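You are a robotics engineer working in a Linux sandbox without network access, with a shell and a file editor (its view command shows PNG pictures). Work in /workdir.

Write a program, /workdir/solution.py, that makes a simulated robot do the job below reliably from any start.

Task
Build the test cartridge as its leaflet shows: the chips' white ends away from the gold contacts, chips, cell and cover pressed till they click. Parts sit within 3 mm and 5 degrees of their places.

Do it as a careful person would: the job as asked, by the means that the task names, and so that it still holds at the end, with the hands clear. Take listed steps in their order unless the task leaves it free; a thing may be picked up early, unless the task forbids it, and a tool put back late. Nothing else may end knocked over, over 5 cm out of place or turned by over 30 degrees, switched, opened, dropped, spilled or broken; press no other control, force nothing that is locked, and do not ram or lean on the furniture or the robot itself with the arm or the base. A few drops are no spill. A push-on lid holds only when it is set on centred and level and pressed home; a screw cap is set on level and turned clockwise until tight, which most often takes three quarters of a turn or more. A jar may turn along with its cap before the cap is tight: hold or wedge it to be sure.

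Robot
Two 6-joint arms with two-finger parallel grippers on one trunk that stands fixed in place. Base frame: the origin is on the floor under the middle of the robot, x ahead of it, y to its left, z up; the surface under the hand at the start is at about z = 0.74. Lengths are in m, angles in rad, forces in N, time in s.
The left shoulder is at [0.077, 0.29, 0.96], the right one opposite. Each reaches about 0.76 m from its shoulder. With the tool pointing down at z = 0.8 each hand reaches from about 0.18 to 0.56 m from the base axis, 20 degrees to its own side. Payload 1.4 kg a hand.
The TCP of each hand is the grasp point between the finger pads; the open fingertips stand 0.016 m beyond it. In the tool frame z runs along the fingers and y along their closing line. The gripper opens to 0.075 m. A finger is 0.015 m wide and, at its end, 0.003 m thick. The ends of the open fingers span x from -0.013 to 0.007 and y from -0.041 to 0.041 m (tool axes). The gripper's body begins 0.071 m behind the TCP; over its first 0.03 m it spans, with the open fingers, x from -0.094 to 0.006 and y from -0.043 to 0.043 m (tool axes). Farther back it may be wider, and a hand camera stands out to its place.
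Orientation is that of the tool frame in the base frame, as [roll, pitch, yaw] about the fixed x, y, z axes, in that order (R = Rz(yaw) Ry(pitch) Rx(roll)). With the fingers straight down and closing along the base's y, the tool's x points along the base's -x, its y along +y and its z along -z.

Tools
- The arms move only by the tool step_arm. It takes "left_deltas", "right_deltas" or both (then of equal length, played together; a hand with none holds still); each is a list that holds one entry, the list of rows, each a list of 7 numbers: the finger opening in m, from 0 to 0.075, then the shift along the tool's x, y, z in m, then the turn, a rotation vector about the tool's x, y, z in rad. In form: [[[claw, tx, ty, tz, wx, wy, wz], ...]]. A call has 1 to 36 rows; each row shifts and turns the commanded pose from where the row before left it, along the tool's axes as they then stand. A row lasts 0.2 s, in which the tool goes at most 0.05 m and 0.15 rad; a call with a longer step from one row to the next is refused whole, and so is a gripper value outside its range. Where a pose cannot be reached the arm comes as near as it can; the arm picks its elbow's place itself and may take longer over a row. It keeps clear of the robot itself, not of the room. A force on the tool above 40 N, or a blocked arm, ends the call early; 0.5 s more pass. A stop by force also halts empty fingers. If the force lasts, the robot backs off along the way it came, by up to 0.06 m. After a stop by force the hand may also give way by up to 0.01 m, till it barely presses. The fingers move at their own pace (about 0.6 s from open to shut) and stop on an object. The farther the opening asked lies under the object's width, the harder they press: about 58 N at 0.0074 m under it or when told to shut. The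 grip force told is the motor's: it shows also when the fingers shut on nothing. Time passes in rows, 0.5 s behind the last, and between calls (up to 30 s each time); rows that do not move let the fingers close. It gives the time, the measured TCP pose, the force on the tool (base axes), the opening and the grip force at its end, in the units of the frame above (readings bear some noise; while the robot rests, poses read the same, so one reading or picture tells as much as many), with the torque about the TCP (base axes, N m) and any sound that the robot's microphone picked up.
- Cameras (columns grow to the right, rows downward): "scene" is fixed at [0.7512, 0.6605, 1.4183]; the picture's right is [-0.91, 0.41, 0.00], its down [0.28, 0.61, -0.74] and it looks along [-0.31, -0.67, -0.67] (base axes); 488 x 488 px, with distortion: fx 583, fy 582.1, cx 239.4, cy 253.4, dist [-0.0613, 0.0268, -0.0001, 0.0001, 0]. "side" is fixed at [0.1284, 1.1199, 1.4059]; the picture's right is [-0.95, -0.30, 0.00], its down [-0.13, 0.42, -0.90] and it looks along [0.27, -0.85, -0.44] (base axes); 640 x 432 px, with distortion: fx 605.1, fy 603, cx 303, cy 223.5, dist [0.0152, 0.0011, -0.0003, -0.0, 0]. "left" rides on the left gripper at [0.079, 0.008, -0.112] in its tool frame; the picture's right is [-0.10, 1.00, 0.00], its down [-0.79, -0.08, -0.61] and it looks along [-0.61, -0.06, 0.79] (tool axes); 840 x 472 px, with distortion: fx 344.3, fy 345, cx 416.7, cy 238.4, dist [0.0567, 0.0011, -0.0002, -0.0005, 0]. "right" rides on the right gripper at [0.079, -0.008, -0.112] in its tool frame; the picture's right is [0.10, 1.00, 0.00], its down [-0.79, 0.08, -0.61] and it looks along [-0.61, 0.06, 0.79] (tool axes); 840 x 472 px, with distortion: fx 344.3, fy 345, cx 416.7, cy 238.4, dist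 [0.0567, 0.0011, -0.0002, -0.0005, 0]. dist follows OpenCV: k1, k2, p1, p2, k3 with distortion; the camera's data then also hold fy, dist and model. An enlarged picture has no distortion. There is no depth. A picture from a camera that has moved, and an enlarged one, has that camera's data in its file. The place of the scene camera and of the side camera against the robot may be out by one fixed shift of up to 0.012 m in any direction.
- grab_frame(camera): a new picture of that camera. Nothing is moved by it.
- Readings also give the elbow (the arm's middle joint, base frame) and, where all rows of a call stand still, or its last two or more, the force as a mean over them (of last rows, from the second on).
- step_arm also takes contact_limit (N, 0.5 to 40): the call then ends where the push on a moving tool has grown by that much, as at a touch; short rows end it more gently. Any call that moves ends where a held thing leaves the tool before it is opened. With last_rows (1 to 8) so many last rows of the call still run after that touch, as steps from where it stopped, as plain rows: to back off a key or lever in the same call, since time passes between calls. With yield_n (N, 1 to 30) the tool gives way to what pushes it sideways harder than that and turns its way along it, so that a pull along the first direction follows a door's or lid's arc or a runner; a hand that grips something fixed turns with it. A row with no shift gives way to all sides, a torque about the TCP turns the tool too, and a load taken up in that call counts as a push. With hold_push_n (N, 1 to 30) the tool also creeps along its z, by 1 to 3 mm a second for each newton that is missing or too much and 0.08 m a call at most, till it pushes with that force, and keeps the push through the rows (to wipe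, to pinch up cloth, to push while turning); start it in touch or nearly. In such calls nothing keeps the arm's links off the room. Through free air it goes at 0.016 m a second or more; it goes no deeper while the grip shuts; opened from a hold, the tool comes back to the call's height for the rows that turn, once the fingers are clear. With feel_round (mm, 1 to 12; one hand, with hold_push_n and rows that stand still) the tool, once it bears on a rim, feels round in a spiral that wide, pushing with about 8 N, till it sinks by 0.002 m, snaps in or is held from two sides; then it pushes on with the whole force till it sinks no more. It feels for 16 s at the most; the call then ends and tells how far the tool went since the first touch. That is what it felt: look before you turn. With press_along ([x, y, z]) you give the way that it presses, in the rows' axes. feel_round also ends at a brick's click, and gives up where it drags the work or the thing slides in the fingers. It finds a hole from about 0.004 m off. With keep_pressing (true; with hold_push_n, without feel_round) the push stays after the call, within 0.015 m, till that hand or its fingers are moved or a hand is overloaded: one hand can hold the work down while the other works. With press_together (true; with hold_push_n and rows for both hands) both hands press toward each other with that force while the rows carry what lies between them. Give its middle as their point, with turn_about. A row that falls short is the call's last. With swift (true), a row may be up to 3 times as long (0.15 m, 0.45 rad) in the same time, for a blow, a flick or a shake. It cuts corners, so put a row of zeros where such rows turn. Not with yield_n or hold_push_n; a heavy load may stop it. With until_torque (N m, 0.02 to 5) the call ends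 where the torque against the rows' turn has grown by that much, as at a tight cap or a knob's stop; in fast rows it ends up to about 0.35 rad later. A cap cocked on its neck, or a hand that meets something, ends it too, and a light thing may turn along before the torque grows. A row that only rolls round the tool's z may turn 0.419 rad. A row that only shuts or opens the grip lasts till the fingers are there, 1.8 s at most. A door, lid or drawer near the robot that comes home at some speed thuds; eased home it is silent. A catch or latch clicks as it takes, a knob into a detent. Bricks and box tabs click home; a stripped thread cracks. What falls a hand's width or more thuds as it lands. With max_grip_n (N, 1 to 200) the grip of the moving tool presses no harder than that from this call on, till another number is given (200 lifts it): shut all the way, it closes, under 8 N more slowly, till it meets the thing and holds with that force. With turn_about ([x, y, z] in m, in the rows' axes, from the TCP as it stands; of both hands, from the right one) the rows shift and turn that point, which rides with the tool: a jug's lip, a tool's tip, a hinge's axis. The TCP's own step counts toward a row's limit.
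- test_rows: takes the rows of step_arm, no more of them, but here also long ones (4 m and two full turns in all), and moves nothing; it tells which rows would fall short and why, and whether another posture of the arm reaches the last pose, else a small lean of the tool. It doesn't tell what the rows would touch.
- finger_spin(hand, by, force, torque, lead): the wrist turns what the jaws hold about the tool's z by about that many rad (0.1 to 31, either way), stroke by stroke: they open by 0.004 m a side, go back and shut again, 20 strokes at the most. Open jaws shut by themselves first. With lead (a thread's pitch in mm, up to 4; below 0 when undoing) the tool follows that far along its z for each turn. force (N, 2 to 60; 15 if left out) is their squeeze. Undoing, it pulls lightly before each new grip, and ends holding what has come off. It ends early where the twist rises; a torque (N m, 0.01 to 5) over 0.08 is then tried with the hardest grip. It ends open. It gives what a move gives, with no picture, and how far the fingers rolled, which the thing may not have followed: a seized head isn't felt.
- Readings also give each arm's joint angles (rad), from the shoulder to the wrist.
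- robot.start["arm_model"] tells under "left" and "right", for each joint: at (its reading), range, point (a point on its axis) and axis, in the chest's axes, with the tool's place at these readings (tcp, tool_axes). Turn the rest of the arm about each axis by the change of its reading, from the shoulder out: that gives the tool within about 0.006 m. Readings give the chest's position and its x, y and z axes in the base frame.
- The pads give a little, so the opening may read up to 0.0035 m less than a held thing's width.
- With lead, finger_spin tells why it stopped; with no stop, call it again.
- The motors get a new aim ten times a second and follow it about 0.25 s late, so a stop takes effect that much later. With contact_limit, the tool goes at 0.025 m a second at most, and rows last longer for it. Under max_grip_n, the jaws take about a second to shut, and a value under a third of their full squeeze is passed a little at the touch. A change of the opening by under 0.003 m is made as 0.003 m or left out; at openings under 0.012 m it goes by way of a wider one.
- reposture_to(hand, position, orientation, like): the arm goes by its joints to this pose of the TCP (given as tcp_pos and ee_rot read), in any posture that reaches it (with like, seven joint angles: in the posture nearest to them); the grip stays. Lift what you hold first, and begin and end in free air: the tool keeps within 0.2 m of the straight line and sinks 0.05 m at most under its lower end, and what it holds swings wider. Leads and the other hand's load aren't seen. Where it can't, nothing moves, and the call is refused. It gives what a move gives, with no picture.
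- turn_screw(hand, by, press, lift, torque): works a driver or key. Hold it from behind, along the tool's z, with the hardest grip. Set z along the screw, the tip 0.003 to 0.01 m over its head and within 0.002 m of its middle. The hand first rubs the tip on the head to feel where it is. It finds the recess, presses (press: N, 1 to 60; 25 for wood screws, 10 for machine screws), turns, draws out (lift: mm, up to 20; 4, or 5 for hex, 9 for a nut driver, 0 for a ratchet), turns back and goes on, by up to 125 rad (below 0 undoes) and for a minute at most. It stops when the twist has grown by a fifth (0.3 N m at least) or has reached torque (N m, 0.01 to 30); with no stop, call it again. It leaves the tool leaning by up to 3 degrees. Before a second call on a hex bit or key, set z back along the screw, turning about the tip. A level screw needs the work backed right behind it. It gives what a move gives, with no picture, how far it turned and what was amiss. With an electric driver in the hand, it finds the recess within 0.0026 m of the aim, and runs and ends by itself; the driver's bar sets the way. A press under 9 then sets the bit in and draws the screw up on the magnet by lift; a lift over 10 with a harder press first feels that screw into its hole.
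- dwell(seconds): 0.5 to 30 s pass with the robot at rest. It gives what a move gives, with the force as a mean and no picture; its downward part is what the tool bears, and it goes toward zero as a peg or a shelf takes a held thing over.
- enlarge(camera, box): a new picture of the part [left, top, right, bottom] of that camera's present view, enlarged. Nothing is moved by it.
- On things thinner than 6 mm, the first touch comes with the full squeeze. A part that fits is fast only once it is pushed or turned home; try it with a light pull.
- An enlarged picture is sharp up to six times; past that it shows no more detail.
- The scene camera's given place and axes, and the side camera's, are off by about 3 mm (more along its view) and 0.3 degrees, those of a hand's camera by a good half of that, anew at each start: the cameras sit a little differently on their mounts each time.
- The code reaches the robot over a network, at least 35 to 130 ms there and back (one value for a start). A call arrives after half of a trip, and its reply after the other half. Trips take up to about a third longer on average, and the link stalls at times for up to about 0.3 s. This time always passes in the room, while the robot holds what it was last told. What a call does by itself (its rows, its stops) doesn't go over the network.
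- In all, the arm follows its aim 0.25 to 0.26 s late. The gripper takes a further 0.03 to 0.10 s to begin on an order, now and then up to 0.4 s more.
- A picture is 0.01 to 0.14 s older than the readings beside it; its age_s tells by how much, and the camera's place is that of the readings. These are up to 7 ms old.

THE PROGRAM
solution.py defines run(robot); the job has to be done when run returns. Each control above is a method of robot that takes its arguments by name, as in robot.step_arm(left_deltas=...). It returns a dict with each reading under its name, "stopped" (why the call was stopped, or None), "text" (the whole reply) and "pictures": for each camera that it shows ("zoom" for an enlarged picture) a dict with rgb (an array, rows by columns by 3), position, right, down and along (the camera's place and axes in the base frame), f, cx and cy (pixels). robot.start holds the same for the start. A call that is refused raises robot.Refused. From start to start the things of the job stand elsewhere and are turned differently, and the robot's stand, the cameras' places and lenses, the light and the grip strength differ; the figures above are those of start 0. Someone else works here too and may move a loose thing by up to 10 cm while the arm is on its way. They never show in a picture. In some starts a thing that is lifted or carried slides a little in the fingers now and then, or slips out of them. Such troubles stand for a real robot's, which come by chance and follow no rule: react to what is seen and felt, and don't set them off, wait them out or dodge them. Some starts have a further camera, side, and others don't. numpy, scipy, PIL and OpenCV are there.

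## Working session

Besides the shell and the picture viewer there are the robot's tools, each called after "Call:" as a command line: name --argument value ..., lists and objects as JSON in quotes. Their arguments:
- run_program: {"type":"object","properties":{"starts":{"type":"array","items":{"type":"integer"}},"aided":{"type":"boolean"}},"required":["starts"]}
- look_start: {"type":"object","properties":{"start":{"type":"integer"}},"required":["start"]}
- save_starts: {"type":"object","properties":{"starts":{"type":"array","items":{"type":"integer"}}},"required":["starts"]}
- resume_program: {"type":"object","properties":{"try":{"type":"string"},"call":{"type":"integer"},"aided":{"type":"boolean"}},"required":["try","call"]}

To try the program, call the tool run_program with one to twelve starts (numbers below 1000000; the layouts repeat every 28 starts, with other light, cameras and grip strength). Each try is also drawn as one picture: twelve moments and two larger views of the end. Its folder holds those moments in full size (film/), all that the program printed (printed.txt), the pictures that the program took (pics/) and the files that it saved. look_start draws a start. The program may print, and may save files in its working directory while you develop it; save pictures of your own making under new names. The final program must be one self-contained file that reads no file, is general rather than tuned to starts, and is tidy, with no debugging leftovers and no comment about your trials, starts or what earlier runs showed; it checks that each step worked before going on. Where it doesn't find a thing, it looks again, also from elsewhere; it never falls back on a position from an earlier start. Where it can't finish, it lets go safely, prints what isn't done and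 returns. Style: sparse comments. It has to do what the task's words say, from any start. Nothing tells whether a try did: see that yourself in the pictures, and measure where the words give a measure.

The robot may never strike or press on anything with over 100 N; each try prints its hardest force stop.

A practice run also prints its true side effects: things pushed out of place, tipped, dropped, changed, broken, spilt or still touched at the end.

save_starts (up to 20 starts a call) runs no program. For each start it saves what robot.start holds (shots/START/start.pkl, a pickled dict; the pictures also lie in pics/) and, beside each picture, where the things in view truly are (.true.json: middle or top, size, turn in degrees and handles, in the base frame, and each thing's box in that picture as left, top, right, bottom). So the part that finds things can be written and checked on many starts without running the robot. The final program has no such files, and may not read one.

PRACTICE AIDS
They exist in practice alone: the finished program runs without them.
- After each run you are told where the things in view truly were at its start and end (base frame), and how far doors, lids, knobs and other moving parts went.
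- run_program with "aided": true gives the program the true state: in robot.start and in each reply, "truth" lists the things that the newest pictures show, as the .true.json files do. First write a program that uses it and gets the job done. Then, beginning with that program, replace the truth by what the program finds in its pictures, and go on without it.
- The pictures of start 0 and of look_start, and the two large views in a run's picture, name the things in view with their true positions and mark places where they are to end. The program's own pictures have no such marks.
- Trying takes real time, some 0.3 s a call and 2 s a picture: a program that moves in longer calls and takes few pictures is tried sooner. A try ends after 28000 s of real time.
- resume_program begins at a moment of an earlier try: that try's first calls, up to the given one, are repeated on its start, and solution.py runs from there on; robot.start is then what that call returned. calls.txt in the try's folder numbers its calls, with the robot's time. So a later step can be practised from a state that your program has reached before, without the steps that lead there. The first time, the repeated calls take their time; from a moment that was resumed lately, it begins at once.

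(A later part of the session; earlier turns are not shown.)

```bash
cd /workdir && cat src/g_build.py
```

```text
# ---------------------------------------------------------------- building

class Trouble(Exception):
    """A step did not work; the build recovers and tries again."""


class Builder:
    SPOTS = [(510, 140), (510, -130), (600, 260), (380, 30), (600, -120), (430, 380), (420, -330),
             (600, 400), (600, 50), (330, 250)]  # looked at in turn, they show the bench within reach
    GRIP_FORCE, FIRM_GRIP = 25, 45
    PRESS_FORCES = (22, 26, 32)

    def __init__(self, robot):
        self.link = Link(robot)
        self.scene = Scene(self.link)
        self.plan = Planner(self.scene)
        self.arms, self.parked, self.lost_at = self.scene.arms, set(), []

    # ---- moving

    def other(self, arm):
        return next(a for a in self.arms.values() if a is not arm)

    def load(self, arm):
        return next((p for p in self.scene.parts if p.arm is arm), None)

    def check(self, arm, reply):
        part = self.load(arm)
        if part and arm.width() < 3:
            raise Trouble(f"the {part.kind.name} slipped out of the fingers")
        if reply["stopped"]:
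            raise Trouble(reply["stopped"])

    def raised(self, arm, T):
        """T, or so much higher that the gripper and its load pass over everything."""
        P, part = hand_points(T, arm.width()), self.load(arm)
        if part:
            P = np.vstack([P, apply(T @ part.held, part.kind.corners)])
        return shift(z=max(0, Scene.TABLE_HEIGHT + 46 - P[:, 2].min())) @ T

    def travel(self, arm, T, claw=None):
        """Up, across by the joints so that the wrist turns the way it can, and down."""
        self.parked.discard(arm)
        start, end = self.raised(arm, arm.T), self.raised(arm, T)
        q0, q1 = joints_for(arm.hand, start), joints_for(arm.hand, end)
        step = 30 if self.load(arm) else 42
        if np.isnan(q0 + q1).any():
            across = between(start, end, step, 7)
        else:
            rows = np.ceil(1.3 * max(norm(gap(start, end)[:3]) / step, norm(q1 - q0) / 0.14)) + 1
            share = (1 - np.cos(np.linspace(0, np.pi, int(rows) + 1)[1:])) / 2
            share = 0.5 * share + 0.5 * np.arange(1, rows + 1) / rows
            across = [self.raised(arm, forward(arm.hand, q0 + (q1 - q0) * s)[0]) for s in share]
        path = between(arm.T, start, 20, 7) + across + between(end, T, 20, 7)
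        self.check(arm, arm.follow(path, claw))

    def park(self, arm):
        if arm not in self.parked:
            self.travel(arm, tool_pose((280, 410 * HANDS[arm.hand], 950)))
            self.parked.add(arm)

    def take_turn(self, hand):
        self.park(self.other(self.arms[hand]))
        return self.arms[hand]

    def home(self, arm, now, target, marks, back, tolerance, observe):
        """Corrects the arm until the marks of the pose now() lie on those of target().

        Gives how far it is still out along back, the way it came from.
        """
        aim = shift(z=0.8) @ arm.reading_for(target() @ inv(now()) @ arm.T)
        for attempt in range(12):
            self.check(arm, arm.settle(aim, 7 * back))
            observe()
            off = apply(now(), marks) - apply(target(), marks)
            along = off @ back
            aside = np.linalg.norm(off - np.outer(along, back), axis=1).max()
            if aside < tolerance * (1 + 0.1 * attempt) and abs(along.mean()) < 3 and np.ptp(along) < 1.8:
                return along.mean()
            gain = max(0.45, 0.7 ** attempt)
            aim = nudged(now(), gain * gap(now(), target())) @ inv(now()) @ arm.aim
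        raise Trouble("the hand does not come to its place")

    # ---- looking

    def prepare(self):
        for arm in self.arms.values():
            self.park(arm)
            arm.calibrate()
        self.scene.find_kit(Picture.of(self.link.call("grab_frame", camera="scene")["pictures"]["scene"]))
        for spot in self.SPOTS:
            if self.scene.kit is None:
                arm = self.view(spot, 400)
                self.scene.find_kit(arm.shoot())
        if self.scene.kit is None:
            raise Trouble("the kit is not to be seen")

    def view(self, spot, distance):
        hand, T = viewpoint((*spot[:2], Scene.TABLE_HEIGHT), distance)
        arm = self.take_turn(hand)
        self.travel(arm, T, 0)
        return arm

    def survey(self, kinds, patience=3):
        """Looks from one place after another until these kinds are found."""
        views = [(spot, 300) for spot in self.lost_at] + [(spot, 460) for spot in self.SPOTS]
        self.lost_at = []
        for spot, distance in views:
            if not self.scene.missing(kinds):
                break
            self.scene.search(self.view(spot, distance), sum(STEPS, []), patience)

    def forget(self, part):
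        self.lost_at.append(part.middle())
        self.scene.parts.remove(part)

    def observe(self, arm, part, spread=2, turning=4, at_work=False):
        """A close look at a part and, at_work, at its seat too."""
        also = [Part(part.kind, self.scene.seat(part.kind)).around(10)] if at_work else []
        for margin, doubt in ((2 + 2 * spread, (spread, turning)), (18, (6, 14))):
            focus = np.vstack([part.around(margin), *also])
            pic = self.scene.look(arm, focus, part.kind.on is BOARD) if at_work else arm.shoot(focus)
            if self.scene.find(part, pic, *doubt):
                return pic
        if not part.arm and not part.clicked:
            self.forget(part)
        raise Trouble(f"the {part.kind.name} is not where it was")

    def misfit(self, part):
        """How far the part's corners are from their places: sideways, and its middle in height."""
        seat = self.scene.seat(part.kind)
        off = apply(inv(seat) @ part.T, part.kind.feet) - part.kind.feet
        return np.linalg.norm(off[:, :2], axis=1).max(), off[:, 2].mean(), tilt(inv(seat) @ part.T)

    def perched(self, part):
        """Whether the part is in its place, even if it rocks there on what it has to snap past."""
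        aside, high, slant = self.misfit(part)
        if part.kind.presses and part.kind is not UNREAD_CHIP:
            return aside < 2.2 + slant / 8 and high < part.kind.proud + 5 and slant < 35
        return self.seated(part)

    def entered(self, part):
        aside, high, slant = self.misfit(part)
        return aside < 1.7 and high < part.kind.proud + 2.5 and slant < 18

    def seated(self, part):
        aside, high, slant = self.misfit(part)
        return part.kind is not UNREAD_CHIP and aside < 2.2 and high < 1.1 + 1.5 * part.clicked and slant < 3

    # ---- handling

    def close_on(self, arm, part, G, width, back):
        """From a little way off along back: lines the fingers up with grip G, moves in and shuts."""
        P = hand_points(part.T @ G, width + Planner.SPARE_TO_TAKE)
        clear = (apply(part.T, part.kind.corners) @ back).max() - (P @ back).min() + 3
        solids = self.scene.solids(part)
        hover = next((h for h in clear + np.arange(0, 24, 4) if clearance(P + h * back, solids) > 5), clear)
        marks = lattice((-6, 6, -width / 2, width / 2, TIP, TIP), 100)
        out = self.home(arm, lambda: arm.T, lambda: shift(*hover * back) @ part.T @ G, marks, back, 1.2,
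                        lambda: self.observe(arm, part))
        arm.push(-(hover + out) * back, 2)
        for _ in range(2):
            self.observe(arm, part, 1.2, 3)
            off = gap(arm.T, part.T @ G)[:3]
            if abs(off @ back) < 1.0:
                break
            arm.push(off @ back * back)
        if norm(off) > 4:
            raise Trouble(f"the fingers do not get round the {part.kind.name}")
        arm.grip(0, max_grip_n=self.GRIP_FORCE)
        if not width - 4.5 < arm.width() < width + 1.5:
            arm.grip(max(width, arm.width()) + 6)
            raise Trouble(f"the fingers missed the {part.kind.name}")

    def pick(self, part):
        chosen = None
        for _ in range(4):
            costs = self.plan.pick(part)
            hand = min(costs, key=lambda h: costs[h].min())
            if not np.isfinite(costs[hand].min()):
                self.forget(part)
                raise Trouble(f"there is no way to take the {part.kind.name}")
            if chosen and costs[chosen[0]][chosen[1]] < costs[hand].min() + 1.2:
                break
            chosen = hand, costs[hand].argmin()
            arm, grip = self.take_turn(hand), chosen[1]
            self.travel(arm, self.raised(arm, shift(z=28) @ part.T @ part.kind.grips[grip]),
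                        part.kind.widths[grip] + Planner.SPARE_TO_TAKE)
            self.scene.look(arm)
            pic = self.observe(arm, part, 5, 8)
            if part.kind in BIG_CHIPS + [UNREAD_CHIP] and label_in_sight(part.T, pic):
                self.scene.read_chip(part, pic, 1.2, 3)
        back = self.way_up(part.T @ part.kind.grips[grip])
        self.close_on(arm, part, part.kind.grips[grip], part.kind.widths[grip], back)
        part.put(part.T, arm)
        self.check(arm, arm.push(16 * back, 2))
        self.observe(arm, part, 2.5, 6)

    @staticmethod
    def way_up(tool):
        """Upward, as far as that lies in the plane of the pads."""
        up = np.array([0, 0, 1]) - tool[2, 1] * tool[:3, 1]
        return up / norm(up)

    def let_go(self, arm, back, spare=Planner.SPARE_TO_LEAVE):
        part = self.load(arm)
        if part:
            part.put(part.T)
        arm.grip(arm.width() + 1 + spare)
        arm.push(back, 2)

    def lay_down(self, part, place):
        arm = part.arm
        self.travel(arm, shift(z=22) @ place @ inv(part.held))
        self.scene.look(arm)
        self.observe(arm, part, 2.5, 6)
        self.check(arm, arm.go(shift(z=6) @ place @ inv(part.held)))
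        self.scene.look(arm)
        arm.push([0, 0, place[2, 3] - part.T[2, 3] - 2.5], 4)
        self.let_go(arm, 18 * self.way_up(arm.T))
        part.put(shift(z=place[2, 3] - part.T[2, 3]) @ part.T)
        self.observe(arm, part, 4, 8)

    def hand_over(self, part):
        """Turns a part over by passing it from hand to hand."""
        giver, taker = part.arm, self.other(part.arm)
        place, grip = self.plan.meeting(part, taker.hand)
        if place is None:
            raise Trouble(f"there is no way to turn the {part.kind.name} over")
        G, width = part.kind.grips[grip], part.kind.widths[grip]
        self.travel(giver, place @ inv(part.held))
        self.observe(giver, part, 2.5, 6)
        self.travel(taker, part.T @ G @ shift(z=-75), width + Planner.SPARE_TO_TAKE)
        self.check(taker, taker.go(part.T @ G @ shift(z=-45)))
        self.scene.look(taker)
        if part.kind in BIG_CHIPS + [UNREAD_CHIP]:
            supposed = part.T
            if not self.scene.read_chip(part, taker.shoot(part.around(18)), 6, 8):
                raise Trouble("the chip's label cannot be read")
            if supposed[:3, 0] @ part.T[:3, 0] < 0:
                G = turn(z=180) @ G
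        else:
            self.observe(taker, part, 6, 8)
        self.close_on(taker, part, G, width, -(part.T @ G)[:3, 2])
        part.put(part.T, taker)
        self.let_go(giver, -70 * giver.T[:3, 2], 12)
        self.park(giver)
        self.observe(taker, part, 3, 8)

    def fetch(self, part):
        """Ends with the part held in a way that suits its seat."""
        for attempt in range(4):
            self.pick(part)
            for turned in (False, True):
                direct = self.plan.seat_cost(part.arm.hand, part, self.plan.present_grip(part))[0]
                if part.kind is UNREAD_CHIP:
                    direct = np.inf
                if direct < Planner.REGRIP + 1 + 3 * attempt:
                    return
                detour, place = self.plan.place_to_lay(part)
                if direct < detour + Planner.REGRIP + 1:
                    return
                if np.isfinite(detour):
                    self.lay_down(part, place)
                    break
                if turned or part.held[2, 2] < -0.3:
                    raise Trouble(f"the {part.kind.name} is badly held")
                self.hand_over(part)
        raise Trouble(f"no grip on the {part.kind.name} suits its place")

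    def insert(self, part):
        arm, kind = part.arm, part.kind
        up = np.array([0, 0, 1.0])

        def above():
            return shift(*0.3 * arm.inward()[:2], kind.hover) @ self.scene.seat(kind)

        def observe(spread=2):
            if not self.observe(arm, part, spread, 2 * spread, True).anchored:
                if kind.on:
                    self.scene.part(kind.on).built = False
                raise Trouble(f"the place for the {kind.name} is not to be seen")

        self.travel(arm, shift(z=16) @ above() @ inv(part.held))
        self.scene.look(arm)
        observe(3)
        for _ in range(3):
            out = self.home(arm, lambda: part.T, above, kind.feet, up, 0.7 if kind.on is SHELL else 0.5, observe)
            arm.push(-(kind.hover + out - kind.proud + 2.5) * up, 4)
            observe()
            if self.entered(part):
                if kind.presses:
                    arm.grip(0, max_grip_n=self.FIRM_GRIP)
                    self.bear_down(arm, part, self.PRESS_FORCES[0])
                self.let_go(arm, 16 * self.way_up(arm.T))
                self.observe(arm, part, 2, 8, True)
                return arm
            self.check(arm, arm.push((kind.hover + 6) * up, 2))
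        raise Trouble(f"the {kind.name} does not go in")

    def bear_down(self, arm, part, force):
        """Pushes on a part harder and harder till it clicks, and eases off again.

        Under load the soft arm lets the fingertips run outward and away from the wrist,
        so the push is slanted against that, and toward the middle of the seat.
        """
        clicks, start, rest = self.link.clicks, arm.aim, arm.lift_force()
        aside = 0.25 * arm.inward()[:2] + ((arm.T @ WRIST)[:2] - part.T[:2, 3]) / 120
        off = gap(self.scene.seat(part.kind), part.T)[:2]
        way = np.r_[aside * min(1, 0.6 / norm(aside)) - 0.35 * off.clip(-1, 1), -1]
        for depth in (8, 4, 4, 4, 4, 4, 4):
            stopped = arm.push(depth * way, 2)["stopped"]
            if stopped or self.link.clicks > clicks or arm.lift_force() - rest > force:
                break
        arm.command(between(arm.aim, start, 10, 5))
        part.clicked |= self.link.clicks > clicks

    def press(self, part, last):
        """Presses on the part with both fingertips till it clicks."""
        hand, tool, opening = self.plan.press(part, last)
        arm, up = self.take_turn(hand), np.array([0, 0, 1.0])
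        height = part.kind.proud + 6
        self.travel(arm, shift(z=height + 10) @ tool, opening)
        self.scene.look(arm)
        for force in self.PRESS_FORCES:
            self.home(arm, lambda: arm.T, lambda: shift(z=height) @ tool, [[0, 0, TIP]], up, 1.0,
                      lambda: self.scene.look(arm, part.around(14), part.kind.on is BOARD))
            arm.push(-(height - part.kind.proud + 2) * up, 3)
            self.bear_down(arm, part, force)
            self.check(arm, arm.go(shift(z=height + 12) @ tool))
            self.observe(arm, part, 2, 8, True)
            if part.clicked or not self.perched(part):
                break

    def install(self, part):
        if not part.clicked:
            arm = self.inspect(part) if self.perched(part) else None
            if not self.perched(part):
                self.fetch(part)
                arm = self.insert(part)
            if part.kind.presses and self.perched(part) and not (part.clicked and self.seated(part)):
                self.press(part, arm)
        if not (part.clicked or self.seated(part)):
            raise Trouble(f"the {part.kind.name} does not sit in its place")
        self.scene.build_in(part)

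    def inspect(self, part):
        arm = self.view(part.middle(), 160 + 2 * part.kind.radius)
        self.scene.look(arm)
        self.observe(arm, part, 3, 8, part.kind.on is BOARD)
        return arm

    def recover(self):
        """Lays down what is still held and lifts both hands clear."""
        for arm in sorted(self.arms.values(), key=lambda a: self.load(a) is not None):
            part = self.load(arm)
            if part and arm.width() < 3:
                self.forget(part)
            if arm in self.parked:
                continue
            arm.push(-25 * arm.T[:3, 2] if arm.T[2, 2] > -0.6 else 20 * self.way_up(arm.T), 2)
            if self.load(arm):
                self.set_aside(part)
            else:
                self.park(arm)

    def set_aside(self, part):
        arm = part.arm
        rests = [turn(y=pitch) @ turn(x=roll) for roll, pitch in UPRIGHT + UPSIDE_DOWN]
        cost, place = min((self.plan.place_to_lay(part, rest) for rest in rests), key=lambda o: o[0])
        if np.isfinite(cost):
            self.travel(arm, shift(z=25) @ place @ inv(part.held))
        arm.push([0, 0, -(part.middle()[2] - Scene.TABLE_HEIGHT + 10)], 20, contact_limit=12)
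        self.let_go(arm, 25 * self.way_up(arm.T), 10)
        self.forget(part)

    def next_part(self, kinds):
        """The part of this step that is easiest to fetch."""
        self.survey(kinds, 5)
        todo = [p for p in self.scene.parts if not p.built
                and (p.kind in kinds or p.kind is UNREAD_CHIP and kinds is BIG_CHIPS)]
        if not todo:
            raise Trouble(f"the {self.scene.missing(kinds)[0].name} is not to be found")
        if len(todo) == 1:
            return todo[0]
        return min(todo, key=lambda p: -1 if self.perched(p) else min(map(np.min, self.plan.pick(p).values())))

    def unbuilt(self, kinds):
        built = self.scene.fastened + [part.kind for part in self.scene.parts if part.built]
        return [kind for kind in kinds if kind not in built]

    def build(self):
        self.prepare()
        self.survey(sum(STEPS, []))
        troubles = [0] * len(STEPS)
        while self.unbuilt(sum(STEPS, [])):
            step = next(k for k, kinds in enumerate(STEPS) if self.unbuilt(kinds))
            try:
                self.install(self.next_part(STEPS[step]))
            except Trouble as trouble:
                print("Trouble:", trouble)
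                troubles[step] += 1
                if troubles[step] > 4 + 2 * len(STEPS[step]):
                    raise
                self.recover()


def run(robot):
    builder = Builder(robot)
    try:
        builder.build()
    except (Trouble, robot.Refused) as trouble:
        print("Giving up:", trouble)
    builder.recover()
    for arm in builder.arms.values():
        builder.park(arm)
    left = builder.unbuilt(sum(STEPS, []))
    print("Not fitted: " + ", ".join(kind.name for kind in left) if left else "The cartridge is built.")
```

Call:
run_program --starts '[1,3,4,0,5,7]'

```text
start 1: the program ran to its end; ended at 422 s after 334 calls; force stops 0; side effects: none; picture: runs/023_start1/film.png
truly, at the start (base frame, m): cartridge board middle [0.573, 0.205, 0.767], turned -90.0 degrees; program chip middle [0.396, -0.086, 0.745], turned -179.0 degrees; picture chip middle [0.415, 0.075, 0.752], turned -104.0 degrees; memory chip middle [0.564, 0.287, 0.756], turned -80.0 degrees; logic chip middle [0.48, -0.105, 0.763], turned -90.0 degrees; coin cell middle [0.48, -0.175, 0.763], turned -90.0 degrees; cartridge cover middle [0.59, -0.192, 0.761], turned -130.0 degrees; cartridge bottom shell middle [0.51, 0.02, 0.757], turned -90.0 degrees; cartridge kit board middle [0.525, 0.02, 0.751], turned -90.0 degrees
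truly, at the end (base frame, m): cartridge board middle [0.51, 0.019, 0.762], turned -90.0 degrees; program chip middle [0.514, 0.064, 0.766], turned -89.0 degrees; picture chip middle [0.514, 0.041, 0.765], turned -90.0 degrees; memory chip middle [0.514, 0.018, 0.765], turned -90.0 degrees; logic chip middle [0.515, 0.0, 0.765], turned -91.0 degrees; coin cell middle [0.483, -0.17, 0.763], turned -89.0 degrees; cartridge cover middle [0.59, -0.192, 0.761], turned -130.0 degrees
[244] Trouble: the fingers missed the coin cell
[259] Trouble: the fingers missed the coin cell
[274] Trouble: the fingers missed the coin cell
[287] Trouble: the fingers missed the coin cell
[302] Trouble: the fingers missed the coin cell
[319] Trouble: the fingers missed the coin cell
[332] Trouble: the fingers missed the coin cell
[332] Giving up: the fingers missed the coin cell
[334] Not fitted: coin cell, cover

start 3: the program ran to its end; ended at 411 s after 333 calls; force stops 0; side effects: none; picture: runs/023_start3/film.png
truly, at the start (base frame, m): cartridge board middle [0.573, 0.255, 0.767], turned -90.0 degrees; program chip middle [0.435, 0.209, 0.756], turned -86.0 degrees; picture chip middle [0.397, 0.015, 0.745], turned 151.0 degrees; memory chip middle [0.527, 0.374, 0.745], turned -35.0 degrees; logic chip middle [0.48, -0.055, 0.763], turned -90.0 degrees; coin cell middle [0.48, -0.125, 0.763], turned -90.0 degrees; cartridge cover middle [0.598, 0.055, 0.761], turned -96.0 degrees
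truly, at the end (base frame, m): cartridge board middle [0.51, 0.07, 0.762], turned -90.0 degrees; program chip middle [0.514, 0.115, 0.765], turned -90.0 degrees; picture chip middle [0.514, 0.092, 0.765], turned -90.0 degrees; memory chip middle [0.514, 0.069, 0.765], turned -90.0 degrees; logic chip middle [0.515, 0.05, 0.766], turned -90.0 degrees; coin cell middle [0.482, -0.12, 0.763], turned -64.0 degrees; cartridge cover middle [0.598, 0.055, 0.761], turned -96.0 degrees
[31] Trouble: the fingers missed the board
[267] Trouble: the coin cell is not where it was
[283] Trouble: the fingers missed the coin cell
[289] Trouble: the coin cell is not where it was
[305] Trouble: the fingers missed the coin cell
[311] Trouble: the coin cell is not where it was
[325] Trouble: the fingers missed the coin cell
[331] Trouble: the coin cell is not where it was
[331] Giving up: the coin cell is not where it was
[333] Not fitted: coin cell, cover

start 4: the program ran to its end; ended at 847 s after 686 calls; force stops 0; side effects: none; picture: runs/023_start4/film.png
truly, at the start (base frame, m): cartridge board middle [0.573, 0.205, 0.767], turned -90.0 degrees; program chip middle [0.568, 0.289, 0.756], turned 103.0 degrees; picture chip middle [0.436, 0.122, 0.756], turned -99.0 degrees; memory chip middle [0.435, 0.204, 0.756], turned -121.0 degrees; logic chip middle [0.48, -0.105, 0.763], turned -90.0 degrees; coin cell middle [0.48, -0.175, 0.763], turned -90.0 degrees; cartridge cover middle [0.601, -0.135, 0.761], turned 76.0 degrees
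truly, at the end (base frame, m): cartridge board middle [0.511, 0.02, 0.762], turned -90.0 degrees; program chip middle [0.515, 0.065, 0.765], turned -90.0 degrees; picture chip middle [0.515, 0.042, 0.765], turned -90.0 degrees; memory chip middle [0.515, 0.019, 0.765], turned -90.0 degrees; logic chip middle [0.515, 0.0, 0.766], turned -91.0 degrees; coin cell middle [0.515, -0.019, 0.766], turned -91.0 degrees; cartridge cover middle [0.601, -0.135, 0.761], turned 76.0 degrees
[203] Trouble: the program chip does not sit in its place
[266] Trouble: the hand does not come to its place
[353] Trouble: the fingers missed the coin cell
[366] Trouble: the fingers do not get round the coin cell
[411] Trouble: the hand does not come to its place
[492] Trouble: the coin cell is not to be found
[556] Trouble: the coin cell is not to be found
[620] Trouble: the coin cell is not to be found
[684] Trouble: the coin cell is not to be found
[684] Giving up: the coin cell is not to be found
[686] Not fitted: coin cell, cover

start 0: the program ran to its end; ended at 529 s after 392 calls; force stops 0; side effects: none; picture: runs/023_start0/film.png
truly, at the start (base frame, m): cartridge board middle [0.573, 0.205, 0.767], turned -90.0 degrees; program chip middle [0.508, 0.334, 0.745], turned 136.0 degrees; picture chip middle [0.398, -0.062, 0.745], turned -159.0 degrees; memory chip middle [0.401, 0.173, 0.745], turned 10.0 degrees; logic chip middle [0.48, -0.105, 0.763], turned -90.0 degrees; coin cell middle [0.48, -0.175, 0.763], turned -90.0 degrees; cartridge cover middle [0.591, -0.155, 0.761], turned -45.0 degrees; cartridge bottom shell middle [0.51, 0.02, 0.757], turned -90.0 degrees; cartridge kit board middle [0.525, 0.02, 0.751], turned -90.0 degrees
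truly, at the end (base frame, m): cartridge board middle [0.511, 0.019, 0.762], turned -90.0 degrees; program chip middle [0.515, 0.064, 0.766], turned -90.0 degrees; picture chip middle [0.515, 0.041, 0.765], turned -90.0 degrees; memory chip middle [0.515, 0.018, 0.765], turned -90.0 degrees; logic chip middle [0.515, 0.0, 0.766], turned -90.0 degrees; coin cell middle [0.487, -0.165, 0.762], turned -96.0 degrees; cartridge cover middle [0.591, -0.155, 0.761], turned -45.0 degrees
[249] Trouble: the fingers missed the coin cell
[262] Trouble: the fingers missed the coin cell
[275] Trouble: the fingers missed the coin cell
[292] Trouble: the fingers missed the coin cell
[305] Trouble: the fingers missed the coin cell
[311] Trouble: the coin cell is not where it was
[390] Trouble: the coin cell is not to be found
[390] Giving up: the coin cell is not to be found
[392] Not fitted: coin cell, cover

start 5: the program ran to its end; ended at 832 s after 618 calls; force stops 0; side effects: none; picture: runs/023_start5/film.png
truly, at the start (base frame, m): cartridge board middle [0.523, 0.205, 0.767], turned -90.0 degrees; program chip middle [0.466, 0.327, 0.745], turned -58.0 degrees; picture chip middle [0.378, 0.184, 0.756], turned 146.0 degrees; memory chip middle [0.388, 0.255, 0.756], turned 18.0 degrees; logic chip middle [0.43, -0.105, 0.763], turned -90.0 degrees; coin cell middle [0.43, -0.175, 0.763], turned -90.0 degrees; cartridge cover middle [0.523, -0.165, 0.761], turned -90.0 degrees
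truly, at the end (base frame, m): cartridge board middle [0.46, 0.02, 0.762], turned -90.0 degrees; program chip middle [0.464, 0.065, 0.766], turned -89.0 degrees; picture chip middle [0.464, 0.042, 0.766], turned -90.0 degrees; memory chip middle [0.465, 0.019, 0.766], turned -90.0 degrees; logic chip middle [0.465, 0.001, 0.766], turned -89.0 degrees; coin cell middle [0.467, -0.021, 0.766], turned -90.0 degrees; cartridge cover middle [0.523, -0.165, 0.761], turned -90.0 degrees
[107] Trouble: the big chip is not where it was
[128] Trouble: the big chip is not where it was
[140] Trouble: the big chip is not where it was
[149] Trouble: the big chip is not where it was
[158] Trouble: the big chip is not where it was
[280] Trouble: the fingers missed the coin cell
[333] Trouble: the coin cell does not go in
[367] Trouble: the coin cell is not where it was
[433] Trouble: the coin cell is not to be found
[492] Trouble: the coin cell is not where it was
[558] Trouble: the coin cell is not to be found
[616] Trouble: the coin cell is not to be found
[616] Giving up: the coin cell is not to be found
[618] Not fitted: coin cell, cover

start 7: the program ran to its end; ended at 799 s after 515 calls; force stops 0; side effects: none; picture: runs/023_start7/film.png
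truly, at the start (base frame, m): cartridge board middle [0.573, 0.255, 0.767], turned -90.0 degrees; program chip middle [0.402, 0.075, 0.745], turned -158.0 degrees; picture chip middle [0.48, 0.195, 0.763], turned -90.0 degrees; memory chip middle [0.507, 0.366, 0.75], turned -179.0 degrees; logic chip middle [0.48, -0.055, 0.763], turned -90.0 degrees; coin cell middle [0.48, -0.125, 0.763], turned -90.0 degrees; cartridge cover middle [0.566, -0.15, 0.761], turned 55.0 degrees
truly, at the end (base frame, m): cartridge board middle [0.509, 0.07, 0.762], turned -90.0 degrees; program chip middle [0.402, 0.075, 0.745], turned -158.0 degrees; picture chip middle [0.48, 0.195, 0.763], turned -90.0 degrees; memory chip middle [0.507, 0.366, 0.75], turned -179.0 degrees; logic chip middle [0.48, -0.055, 0.763], turned -90.0 degrees; coin cell middle [0.48, -0.125, 0.763], turned -90.0 degrees; cartridge cover middle [0.566, -0.15, 0.761], turned 55.0 degrees; cartridge bottom shell middle [0.51, 0.07, 0.757], turned -90.0 degrees; cartridge kit board middle [0.525, 0.07, 0.751], turned -90.0 degrees
[47] Trouble: the board does not go in
[133] Trouble: the board is not to be found
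[209] Trouble: the board is not to be found
[285] Trouble: the board is not to be found
[361] Trouble: the board is not to be found
[437] Trouble: the board is not to be found
[513] Trouble: the board is not to be found
[513] Giving up: the board is not to be found
[515] Not fitted: board, program chip, picture chip, memory chip, logic chip, coin cell, cover
```

```bash
cd /workdir && cat src/e_scene.py src/f_plan.py
```

```text
# ---------------------------------------------------------------- finding things

def slopes(rgb):
    """Colour gradients, evened out so that faint and strong edges count nearly alike."""
    image = cv2.GaussianBlur(rgb.astype("f4"), (0, 0), 1.1)
    g = np.dstack([cv2.Sobel(image, -1, 1, 0), cv2.Sobel(image, -1, 0, 1)]) / 8
    g /= np.sqrt((g ** 2).sum(2, keepdims=True) + 36)
    return g[..., :3].copy(), g[..., 3:].copy()


def likely_poses(pic, kinds, spot, tier):
    """The kinds and poses, lying about spot, whose drawings are most like the picture."""
    uv = pic.project(spot + [0, 0, kinds[0].middle[2]])
    radius = kinds[0].radius * pic.fx / norm(spot - pic.T[:3, 3])
    scale = min(1, 26 / radius)
    window = pic.cut(uv - 2.2 * radius, uv + 2.2 * radius, scale)
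    stamp = pic.cut(uv - 1.25 * radius, uv + 1.25 * radius, 2 * scale)
    if not window or not stamp or stamp.w // 2 > window.w or stamp.h // 2 > window.h:
        return []
    seen, ground = slopes(window.rgb), np.median(window.rgb.reshape(-1, 3), 0)
    found = []
    for kind in kinds:
        for (roll, pitch), yaw in itertools.product(kind.rests[tier], range(0, 360, 15)):
            T = turn(z=yaw) @ turn(y=pitch) @ turn(x=roll) @ shift(*-kind.middle)
            rise = -apply(T, kind.corners)[:, 2].min()
            middle = pic.on_level(uv, spot[2] + rise)
            drawing = Drawing(stamp, [(kind.shape, shift(*middle) @ T)])
            rgb = np.where(drawing.ids[..., None] < 0, ground, drawing.rgb)
            model = slopes(cv2.resize(rgb, (stamp.w // 2, stamp.h // 2), interpolation=cv2.INTER_AREA))
            match = sum(cv2.matchTemplate(a, b, cv2.TM_CCORR) for a, b in zip(seen, model))
            _, best, _, corner = cv2.minMaxLoc(match)
            place = window.on_level(corner + (stamp.project(middle) - 0.5) / 2, middle[2])
            found.append((best / np.sqrt(1 + np.square(model).sum()), kind, shift(*place) @ T))
    return [f[1:] for f in sorted(found, key=lambda f: -f[0])]


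def strangeness(pic, bodies):
    """For each pixel, 0 to 1: how unlike it is to what the known bodies should show there."""
    drawing = Drawing(pic, bodies)
    seen, model = (np.log(cv2.GaussianBlur(rgb.astype("f4"), (0, 0), 0.8) + 25)
                   for rgb in (pic.rgb, drawing.rgb))
    hidden = drawing.hands(9) > 0
    off = seen - model
    off[hidden] = np.median(off[~hidden], 0)
    usual = cv2.medianBlur((off * 80 + 128).clip(0, 255).astype(np.uint8), 75)
    amount = np.abs(off - (usual - 128.0) / 80).max(2).astype("f4")
    return cv2.erode((amount - 0.12) / 0.3, np.ones((2, 2))).clip(0, 1) * ~hidden


def colour_error(pic, bodies, others):
    """How far the picture's colours are from the bodies', but for their brightness as a whole."""
    drawing = Drawing(pic, bodies + others)
    mine = drawing.shows(len(bodies))
    off = np.log((pic.rgb[mine] + 25.0) / (drawing.rgb[mine] + 25))
    return np.abs(off - np.median(off)).max(1).mean() if mine.any() else np.inf


def explains(pic, bodies, others):
    """Whether the picture's colours are more like the bodies' than like those behind them."""
    without, drawing = Drawing(pic, others), Drawing(pic, bodies + others)
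    mine, seen = drawing.shows(len(bodies)), np.log(pic.rgb + 25.0)
    rest = ~mine & (without.hands(9) == 0)
    if mine.sum() < 100 or rest.sum() < 100:
        return False
    seen -= np.median((seen - np.log(without.rgb + 25))[rest], 0)
    there, absent = (np.abs(seen - np.log(d.rgb + 25))[mine].max(1).mean() for d in (drawing, without))
    return there < 0.9 * absent + 0.03


def mat_pose(pic, level):
    """Roughly where the kit's blue mat lies."""
    cell = 4
    x, y = np.meshgrid(np.arange(150, 900, cell), np.arange(-700, 700, cell), indexing="ij")
    P = np.stack([x, y, np.full(x.shape, level)], -1)
    uv = pic.project(P).astype("f4")
    r, g, b = np.moveaxis(cv2.remap(pic.rgb, uv[..., 0], uv[..., 1], cv2.INTER_LINEAR) + 1.0, -1, 0)
    votes = np.where((b > 1.2 * r) & (g > 1.15 * r) & (b < 1.7 * g), 1, -0.3 * pic.shows(P)).astype("f4")
    u, v = np.meshgrid(*[np.arange(-300, 301, cell)] * 2, indexing="ij")
    found = []
    for yaw in range(-90, 90, 3):
        along = apply(turn(z=-yaw), np.stack([u, v, 0 * u], -1))
        mat = (np.abs(along[..., :2]) <= [100, 280]).all(-1).astype("f4")
        _, best, _, (j, i) = cv2.minMaxLoc(cv2.filter2D(votes, -1, mat, borderType=cv2.BORDER_CONSTANT))
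        found.append((best, x[i, j], y[i, j], yaw))
    _, x, y, yaw = max(found)
    return shift(x, y, level) @ turn(z=yaw)


class Part:
    """A part that has been found. While an arm holds it, held is its pose in that tool."""

    def __init__(self, kind, T):
        self.kind, self.lying = kind, T
        self.built = self.clicked = False
        self.arm = self.held = None

    @property
    def T(self):
        return self.arm.T @ self.held if self.arm else self.lying

    def put(self, T, arm=None):
        self.lying, self.arm, self.held = T, arm, arm and inv(arm.T) @ T

    def seen(self, T, pic):
        """Seen by the other hand, it tells where the holding hand is rather than how it is held."""
        if self.arm and self.arm.hand != pic.camera:
            self.arm.T = T @ inv(self.held)
        else:
            self.put(T, self.arm)

    def middle(self):
        return apply(self.T, self.kind.middle)

    def around(self, margin):
        return apply(self.T, lattice(self.kind.bounds + np.tile([-margin, margin], 3), 1000))


class Scene:
    """What is known of the bench. Its frame is the base's, as near as the kit's pose tells it."""

    TABLE_HEIGHT = 740

    def __init__(self, link):
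        self.link, self.kit, self.parts = link, None, []
        self.fastened = []  # kinds that have clicked home, and now go with the part that they are on
        self.doubtful = []  # spots that looked like a part but showed none
        self.arms = {hand: Arm(link, hand) for hand in HANDS}

    def part(self, kind):
        return next((p for p in self.parts if p.kind is kind), None)

    def seat(self, kind):
        if kind is UNREAD_CHIP:
            kind = self.unknown(BIG_CHIPS)[0]
        return (self.part(kind.on).T if kind.on else self.kit) @ kind.seat

    def unknown(self, kinds):
        return [kind for kind in kinds if not self.part(kind) and kind not in self.fastened]

    def missing(self, kinds):
        absent = self.unknown(kinds)
        unread = [p for p in self.parts if p.kind is UNREAD_CHIP]
        if len(unread) >= len(set(absent) & set(BIG_CHIPS)):
            return [kind for kind in absent if kind not in BIG_CHIPS]
        return absent

    def members(self, kind, T):
        return [(kind, T)] + [(k, T @ k.seat) for k in self.fastened if k.on is kind]

    def shapes(self, kind, T):
        return [(k.shape, at) for k, at in self.members(kind, T)]

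    def bodies(self, but=None, built=None):
        """Shapes and poses: all of them, those that stand fast (built), or the others."""
        fast, rest = [(KIT, self.kit)], []
        for part in self.parts:
            if part is not but:
                (fast if part.built else rest).extend(self.shapes(part.kind, part.T))
        for arm in self.arms.values():
            rest += finger_bodies(arm.T, arm.width()) + [(PALM, arm.T)]
        return {True: fast, False: rest, None: fast + rest}[built]

    def solids(self, but=None):
        return sum((solids_at(T, kind.boxes) for p in self.parts if p is not but and not p.arm
                    for kind, T in self.members(p.kind, p.T)), solids_at(self.kit, KIT_BOXES))

    def ground(self, P):
        """The height of the mat or the table under P."""
        on_mat = (np.abs(apply(inv(self.kit), P)[..., :2]) < [100, 280]).all(-1)
        return self.kit[2, 3] + np.where(on_mat, 0, TABLE)

    def height(self, kind, T):
        """How far a part at T is over the ground."""
        corners = apply(T, kind.corners)
        return (corners[:, 2] - self.ground(corners)).min()

    def find_kit(self, pic):
        level = self.TABLE_HEIGHT - TABLE
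        eye, rough = pic.T[:3, 3], mat_pose(pic, level)
        parts = [(KIT, np.eye(4)), (SHELL.shape, SHELL.seat)]
        fit = max((fit_pose([pic], parts, rough @ turn(z=yaw), variance(15, 12, 1.5, 3), [],
                            (25, 12, 6, 3, 2)) for yaw in (0, 180)), key=lambda f: f.score)
        if fit.sure(0.35, 60):
            kit = shift(*fit.T[:2, 3], level) @ turn(z=heading(fit.T))
            slant = apply(kit @ inv(fit.T), eye) - eye
            self.kit = shift(*-slant[:2]) @ kit

    def look(self, arm, focus=None, on_board=False):
        """A picture from the arm's camera. What stands fast in it tells where the arm truly is.

        on_board leaves the kit out of that, since the board has a little play against it.
        """
        pic = arm.shoot(focus)
        T, cov = arm.T, 4 * arm.doubt()
        fast, rest = self.bodies(built=True), self.bodies(built=False)
        if on_board:
            rest.append(fast.pop(0))
        doubt = np.sqrt(np.trace(cov[:3, :3])) + 2 * np.sqrt(np.trace(cov[3:, 3:]))
        radii = [r for r in (40, 20, 8, 4) if r < 1.5 * doubt] + [2, 1] + [0.5] * (focus is not None)
        fit = fit_pose([pic], [(shape, inv(T) @ at) for shape, at in fast], T, cov, rest, radii)
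        if fit.sure(0.4):
            arm.seen_at(T @ inv(fit.T) @ T, fit.cov)
            for other in self.arms.values():
                if not other.error.sightings:
                    other.drift[:3] = arm.drift[:3]
        pic.T, pic.anchored = arm.T @ arm.mount, fit.sure(0.4)
        return pic

    def fit(self, kind, T, pic, spread, turning, but=None):
        """The best pose near T. Unless the part is held, a level one is preferred."""
        radii = [r for r in (12, 6, 3) if r <= 2.5 * spread] + [1.5, 0.8, 0.5]
        middle = shift(*kind.middle)
        guesses = [(T @ middle, turning, 0)]
        if abs(T[2, 2]) > 0.96 and not (but and but.arm):
            guesses.append((levelled(T @ middle), 0.8, 0.04))
        shapes, others = self.shapes(kind, inv(middle)), self.bodies(but)
        fits = [(fit_pose([pic], shapes, guess, variance(spread, spread, lean, turning), others, radii),
                 bonus) for guess, lean, bonus in guesses]
        fit = max(fits, key=lambda f: f[0].score + f[1])[0]
        fit.T = fit.T @ inv(middle)
        return fit

    def merit(self, pic, kind, fit, but=None):
        return fit.score - colour_error(pic, self.shapes(kind, fit.T), self.bodies(but))

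    def find(self, part, pic, spread, turning):
        """Corrects a part's pose by a picture; tells whether the part is there."""
        fit = self.fit(part.kind, part.T, pic, spread, turning, part)
        if fit.sure():
            part.seen(fit.T, pic)
        return fit.sure()

    def read_chip(self, part, pic, spread, turning):
        """As find, but trying each label that the chip may have, both ways round."""
        kinds = self.unknown(BIG_CHIPS) + [part.kind] * (part.kind in BIG_CHIPS)
        fits = [(self.fit(kind, part.T @ turn(z=yaw), pic, spread, turning, part), kind, yaw)
                for kind in kinds for yaw in (0, 180)]
        fit, kind, yaw = max(fits, key=lambda f: self.merit(pic, f[1], f[0], part))
        if fit.sure():
            part.kind = kind
            part.put(part.T @ turn(z=yaw), part.arm)
            part.seen(fit.T, pic)
        return fit.sure()

    def search(self, arm, kinds, patience):
        """Looks for the missing ones among kinds in what the arm's camera sees."""
        wide = self.look(arm)
        for kind in self.missing(kinds):
            for home in kind.homes:
                part = Part(kind, self.kit @ home)
                if self.in_sight(wide, part.around(0)) > 0.3:
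                    pic = arm.shoot(part.around(10))
                    if self.find(part, pic, 2, 3) and explains(pic, self.shapes(kind, part.T), self.bodies()):
                        self.add(part)
        for group in ([COVER], [BOARD], [SHELL], BIG_CHIPS, [LOGIC_CHIP], [CELL]):
            failed, first = [], group[0]
            if any(self.in_sight(wide, Part(first, self.kit @ T).around(0)) < 0.3 for T in first.homes):
                continue
            while len(failed) < patience:
                wanted = [kind for kind in self.missing(kinds) if kind in group]
                spot = self.strange_spot(wide, first.radius, failed) if wanted else None
                if spot is None:
                    break
                zoom = arm.shoot(spot + lattice((-1, 1, -1, 1, 0, 0), 2) * 2.3 * first.radius)
                if not self.identify(zoom, wanted + [UNREAD_CHIP] * (group is BIG_CHIPS), spot):
                    failed.append(spot)
            self.doubtful += failed

    def add(self, part):
        self.parts.append(part)
        if part.kind is SHELL and norm(gap(part.T, self.seat(SHELL))) < 3.5:
            part.put(self.seat(SHELL))
            part.built = True

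    def build_in(self, part):
        if part.kind.presses:
            self.parts.remove(part)
            self.fastened.append(part.kind)
        else:
            seat = self.seat(part.kind)
            off = inv(seat) @ part.T
            part.put(seat @ shift(*off[:2, 3]) @ turn(z=heading(off)))
            part.built = True

    def in_sight(self, pic, P):
        """The share of the points that the picture shows."""
        u, v = pic.project(P[pic.shows(P, 5)]).astype(int).T
        return (Drawing(pic, self.bodies()).hands(4)[v, u] == 0).sum() / len(P)

    def strange_spot(self, pic, radius, failed):
        """The place within reach that looks most like an unknown thing of that size."""
        uv = np.stack(np.meshgrid(np.arange(pic.w), np.arange(pic.h)), -1)
        P = pic.on_level(uv, self.kit[2, 3])
        x, y = P[..., 0], np.abs(P[..., 1])
        within = (x > 220) & (y < 540) & (np.hypot(x - 60, y - 300) < 700)
        x, y, _ = np.moveaxis(apply(inv(self.kit), P), -1, 0)
        lettering = (np.abs(x + 91) < 6) & (np.abs(y) < 48)
        strange = strangeness(pic, self.bodies()) * (within & ~lettering)
        strange *= np.clip(1 - (x - LEAFLET_FOOT) / 40, 0, 1)
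        for spots, weight in ((failed, 0), (self.doubtful, 0.4)):
            if spots:
                near = cKDTree(spots).query(P[::4, ::4])[0] < radius + 12
                strange[cv2.resize(near.astype(np.uint8), (pic.w, pic.h)) > 0] *= weight
        size = radius * pic.fx / norm(P[pic.h // 4, pic.w // 2] - pic.T[:3, 3])
        _, most, _, peak = cv2.minMaxLoc(cv2.GaussianBlur(strange.astype("f4"), (0, 0), 0.45 * size))
        if most < 0.04:
            return None
        level = self.ground(P[peak[::-1]])
        return pic.on_level(peak, level + 5) - [0, 0, 5]

    def identify(self, pic, kinds, spot):
        found = []
        for tier in (0, 1):
            for kind, T in likely_poses(pic, kinds, spot, tier)[:5]:
                fit = self.fit(kind, T, pic, 5, 12)
                alone = all(norm(apply(fit.T, kind.middle) - p.middle()) > 7 for p in self.parts)
                if fit.sure(0.58) and alone and -6 < self.height(kind, fit.T) < 30:
                    if explains(pic, self.shapes(kind, fit.T), self.bodies()):
                        found.append((self.merit(pic, kind, fit), fit, kind))
            if any(fit.sure(0.75) for _, fit, _ in found):
                break
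        if found:
            _, fit, kind = max(found, key=lambda f: f[0])
            unread = kind in BIG_CHIPS and not label_in_sight(fit.T, pic)
            self.add(Part(UNREAD_CHIP if unread else kind, fit.T))
        return bool(found)


def label_in_sight(T, pic):
    way = pic.T[:3, 3] - T[:3, 3]
    return T[:3, 2] @ way > 0.15 * norm(way)


# ---------------------------------------------------------------- choosing grips and places

def shortfall(value, wanted):
    return np.maximum(wanted - value, 0)


def cheapest(costs, count):
    order = np.argsort(costs)[:count]
    return order[np.isfinite(costs[order])]


def crowding(room):
    return np.where(room > -3, 0.25 * shortfall(room, 4) + 3 * shortfall(room, 1.5), np.inf)


def viewpoint(spot, distance):
    """The hand and the tool pose that show a spot best, well clear of the fingers."""
    back = shift(*-(EYE + distance * np.array([-0.37, 0, 0.93])))
    options = [(8 * shortfall(ease(hand, T), 0.3) + abs(lean - 5) / 30 + abs(yaw) / 60
                + 0.01 * shortfall(side * T[1, 3], 50) + 0.05 * shortfall(T[0, 3], 250), hand, T)
               for hand, side in HANDS.items() for yaw in range(-45, 46, 15)
               for lean in range(-15, 36, 5) for T in [tool_pose(spot, yaw, lean) @ back]]
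    return min(options, key=lambda option: option[0])[1:]


class Planner:
    SPARE_TO_TAKE, SPARE_TO_LEAVE = 10, 5.5  # how much wider than the part the fingers open
    REGRIP, HANDOVER = 3, 6

    def __init__(self, scene):
        self.scene = scene

    def reach_cost(self, hand, tools):
        """How awkward it is for a hand to work from above at tool poses; infinite if it can't."""
        arm = self.scene.arms[hand]
        room = np.minimum(arm.ease(tools), arm.ease(shift(z=25) @ tools))
        down, view = -tools[..., 2, 2], tools[..., 2, :3] @ EYE / norm(EYE)
        cost = (10 * shortfall(room, 0.25) + 30 * shortfall(room, 0.13) + 2 * (1 - down)
                + 6 * shortfall(view, 0.55))
        return np.where((room > 0.01) & (down > 0.62), cost, np.inf)

    def work_cost(self, hand, tools, widths, spare, solids, own=()):
        """reach_cost, plus a cost for coming near things with the fingers open or shut."""
        cost = self.reach_cost(hand, tools)
        ok = np.flatnonzero(np.isfinite(cost))
        wide, shut = (hand_points(tools[ok], widths[ok] + extra) for extra in (spare, 0))
        room = np.minimum(clearance(wide, solids), clearance(shut, solids))
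        room = np.minimum(room, 2 * clearance(wide, own))
        P = apply(inv(self.scene.kit), wide)
        near_leaflet = (P[..., 0] - LEAFLET_FOOT - 0.5 * (P[..., 2] - TABLE)).max(-1)
        cost[ok] += crowding(room) + 0.12 * np.maximum(near_leaflet, 0)
        return cost

    def grip_cost(self, hand, part, T, spare, grips=None):
        """The cost of holding the part at T: with each grip of its kind, or as it is held now."""
        kind = part.kind
        grips, widths = grips or (kind.grips, kind.widths)
        return self.work_cost(hand, T @ grips, widths, spare, self.scene.solids(part),
                              solids_at(T, kind.boxes))

    def seat_cost(self, hand, part, grips=None):
        """The cost of pushing the part home with each grip, or of setting it on with a given one."""
        kind = part.kind
        T = self.scene.seat(kind) @ shift(z=kind.proud * (1 if grips else 0.5))
        askew = (T @ (grips[0] if grips else kind.grips))[:, :2] @ WRIST - T[:2, 3]
        return (self.grip_cost(hand, part, T, self.SPARE_TO_LEAVE, grips)
                + bool(kind.presses) * (np.linalg.norm(askew, axis=1) / 75) ** 2)

    @staticmethod
    def present_grip(part):
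        return inv(part.held)[None], np.array([part.arm.width() + 1])

    def free_places(self, part, rest=np.eye(4)):
        """Poses in which the part would lie on the mat or the table with room all round."""
        kit, kind = self.scene.kit, part.kind
        places = np.array([kit @ shift(x, y) @ turn(z=yaw) for x in range(-215, 70, 35)
                           for y in range(-245, 246, 35) for yaw in range(0, 360, 15)])
        x0, x1, y0, y1 = kind.bounds[:4] + [-17, 17, -17, 17]
        P = np.swapaxes(places[:, :3, :3] @ lattice((x0, x1, y0, y1, 2, 13), 13).T + places[:, :3, 3:], 1, 2)
        ground = self.scene.ground(P)
        places[:, 2, 3] = ground[:, 0]
        P[..., 2] += ground - kit[2, 3]
        ok = (np.ptp(ground, axis=1) == 0) & (P[..., 0].min(1) > 250)
        ok &= apply(inv(kit), P)[..., 0].max(1) < LEAFLET_FOOT
        places = places[ok][clearance(P[ok], self.scene.solids(part)) > 0]
        return places @ shift(z=-apply(rest, kind.corners)[:, 2].min()) @ rest

    def on_flat(self, hand, places, grips, widths):
        """For each place and grip: the cost of holding the part there on bare ground."""
        room = 2.5 * hand_points(grips, widths)[..., 2].min(-1)
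        return self.reach_cost(hand, places[:, None] @ grips) + crowding(room)

    def onward(self, part, places, at_seat):
        """For each place: the cost of taking the part from there to its seat."""
        kind, best = part.kind, np.full(len(places), np.inf)
        for hand in HANDS:
            k = cheapest(at_seat[hand] + kind.costs, 40)
            costs = self.on_flat(hand, places, kind.grips[k], kind.widths[k])
            best = np.minimum(best, (costs + at_seat[hand][k] + kind.costs[k]).min(1, initial=np.inf))
        return best

    def pick(self, part):
        """For each hand, the cost of each grip on the part as it lies, with all that follows."""
        kind = part.kind
        at_seat = {hand: self.seat_cost(hand, part) for hand in HANDS}
        height = self.scene.height(kind, part.T)
        T = shift(z=-height * (height < 3 and abs(part.T[2, 2]) > 0.99)) @ part.T
        here = {hand: self.grip_cost(hand, part, T, self.SPARE_TO_TAKE) + kind.costs for hand in HANDS}
        from_below = kind.grips[:, 2, 2] > -0.3
        total = {hand: here[hand] + np.where(from_below, self.HANDOVER, at_seat[hand]) for hand in HANDS}
        if min(total[hand].min() for hand in HANDS) > self.REGRIP:
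            places = self.free_places(part)
            onward = self.onward(part, places, at_seat)
            for hand in HANDS:
                k = cheapest(here[hand], 80)
                costs = self.on_flat(hand, places, kind.grips[k], kind.widths[k]) + onward[:, None]
                total[hand][k] = np.minimum(total[hand][k],
                                            here[hand][k] + self.REGRIP + costs.min(0, initial=np.inf))
        return total

    def place_to_lay(self, part, rest=None):
        """Where to lay the held part, upright for a better grip or else in a given rest; the cost."""
        hand, grip = part.arm.hand, self.present_grip(part)
        places = self.free_places(part, np.eye(4) if rest is None else rest)
        costs = self.reach_cost(hand, places @ grip[0][0])
        costs += np.linalg.norm(places[:, :2, 3] - part.T[:2, 3], axis=1) / 400
        if rest is None:
            costs += self.onward(part, places, {h: self.seat_cost(h, part) for h in HANDS})
        options = [(costs[k] - self.reach_cost(hand, places[k] @ grip[0][0])
                    + self.grip_cost(hand, part, places[k], self.SPARE_TO_LEAVE, grip)[0], places[k])
                   for k in cheapest(costs, 15)]
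        return min(options, key=lambda option: option[0], default=(np.inf, None))

    def press(self, part, last):
        """The hand, pose and opening at which both fingertips bear on the seated part.

        The wrist is soft, so the push runs along the line from it to the fingertips.
        """
        kind = part.kind
        top = self.scene.seat(kind) @ shift(z=kind.top)
        tools, widths = map(np.array, zip(*[(top @ turn(z=yaw + flip) @ tip, width) for yaw, width in kind.presses
                                            for flip in (0, 180) for tip in TIPS]))
        askew = tools[:, :2, :] @ WRIST - top[:2, 3]
        tools[:, :2, 3] += 0.04 * askew
        change = np.linalg.norm(tools[:, :3, :3] - last.T[:3, :3], axis=(1, 2))
        costs = {hand: self.work_cost(hand, tools, widths, 0, self.scene.solids(part))
                 + (np.linalg.norm(askew, axis=1) / 35) ** 2
                 + (0.4 * change if hand == last.hand else 1.5) for hand in HANDS}
        hand = min(costs, key=lambda h: costs[h].min())
        return hand, tools[costs[hand].argmin()], widths[costs[hand].argmin()]

    def taking_grips(self, part, taker):
        """For each grip: the cost for the other hand to take the held part so and go on with it."""
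        kind, (giving, width) = part.kind, self.present_grip(part)
        costs = kind.costs + 4 * shortfall(-kind.grips[:, 2, 2], 0.95)
        if kind is not UNREAD_CHIP:
            costs += np.minimum(self.seat_cost(taker, part), self.REGRIP)
        facing = kind.grips[:, :3, 2] @ giving[0, :3, 2] < -0.4
        costs[~facing | (kind.grips[:, 2, 2] > -0.8)] = np.inf
        giver = cKDTree(hand_points(giving[0], width[0]))
        for k in np.flatnonzero(np.isfinite(costs)):
            P = hand_points(kind.grips[k], kind.widths[k] + np.array([0, self.SPARE_TO_TAKE]))
            room = giver.query(P.reshape(-1, 3), distance_upper_bound=20)[0].min()
            costs[k] += crowding(min(room, 20) - 4.5) + crowding(2 * clearance(P[1], solids_at(np.eye(4), kind.boxes)))
        return costs

    def posture_cost(self, hand, tools, middles):
        """How awkward tool poses are for a hand that meets the other one at middles."""
        arm = self.scene.arms[hand]
        room = np.minimum(arm.ease(tools), arm.ease(tools @ shift(z=-70)))
        wrist = tools[..., :3, :] @ WRIST
        ok = (room > 0.12) & (HANDS[hand] * (wrist - middles)[..., 1] > 70)
        cost = np.where(ok, 8 * shortfall(room, 0.35), np.inf)
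        P = hand_points(tools[ok], np.full(ok.sum(), 50))[:, ::3]
        cost[ok] += np.where((P[..., 2].min(1) > self.scene.kit[2, 3] + 38) & (P[..., 0].min(1) > 200),
                             0, np.inf)
        return cost

    def meeting(self, part, taker):
        """A pose for the held part in the air, and the grip with which the other hand takes it."""
        kind, level = part.kind, self.scene.kit[2, 3]
        grip_costs = self.taking_grips(part, taker)
        turns = np.array([pose(R) for R in Rotation.random(2500, random_state=0).as_matrix()])
        poses = np.concatenate([shift(x, y, level + z) @ turns @ shift(*-kind.middle)
                                for x in (320, 370) for y in (-50, 0, 50) for z in (60, 85, 110)])
        middles = poses[:, :3, :] @ np.r_[kind.middle, 1]
        costs = self.posture_cost(part.arm.hand, poses @ inv(part.held), middles) + middles[:, 2] / 50
        costs += 0.3 * np.linalg.norm(poses[:, :3, :3] - part.T[:3, :3], axis=(1, 2))
        near = np.flatnonzero(np.isfinite(costs))
        options = [(np.inf, None, None)]
        for k in cheapest(grip_costs, None):
            if grip_costs[k] + costs.min() > min(option[0] for option in options) - 1:
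                break
            total = costs[near] + self.posture_cost(taker, poses[near] @ kind.grips[k], middles[near])
            options += [(total[i] + grip_costs[k], poses[near[i]], k) for i in cheapest(total, 1)]
        return min(options, key=lambda option: option[0])[1:]
```

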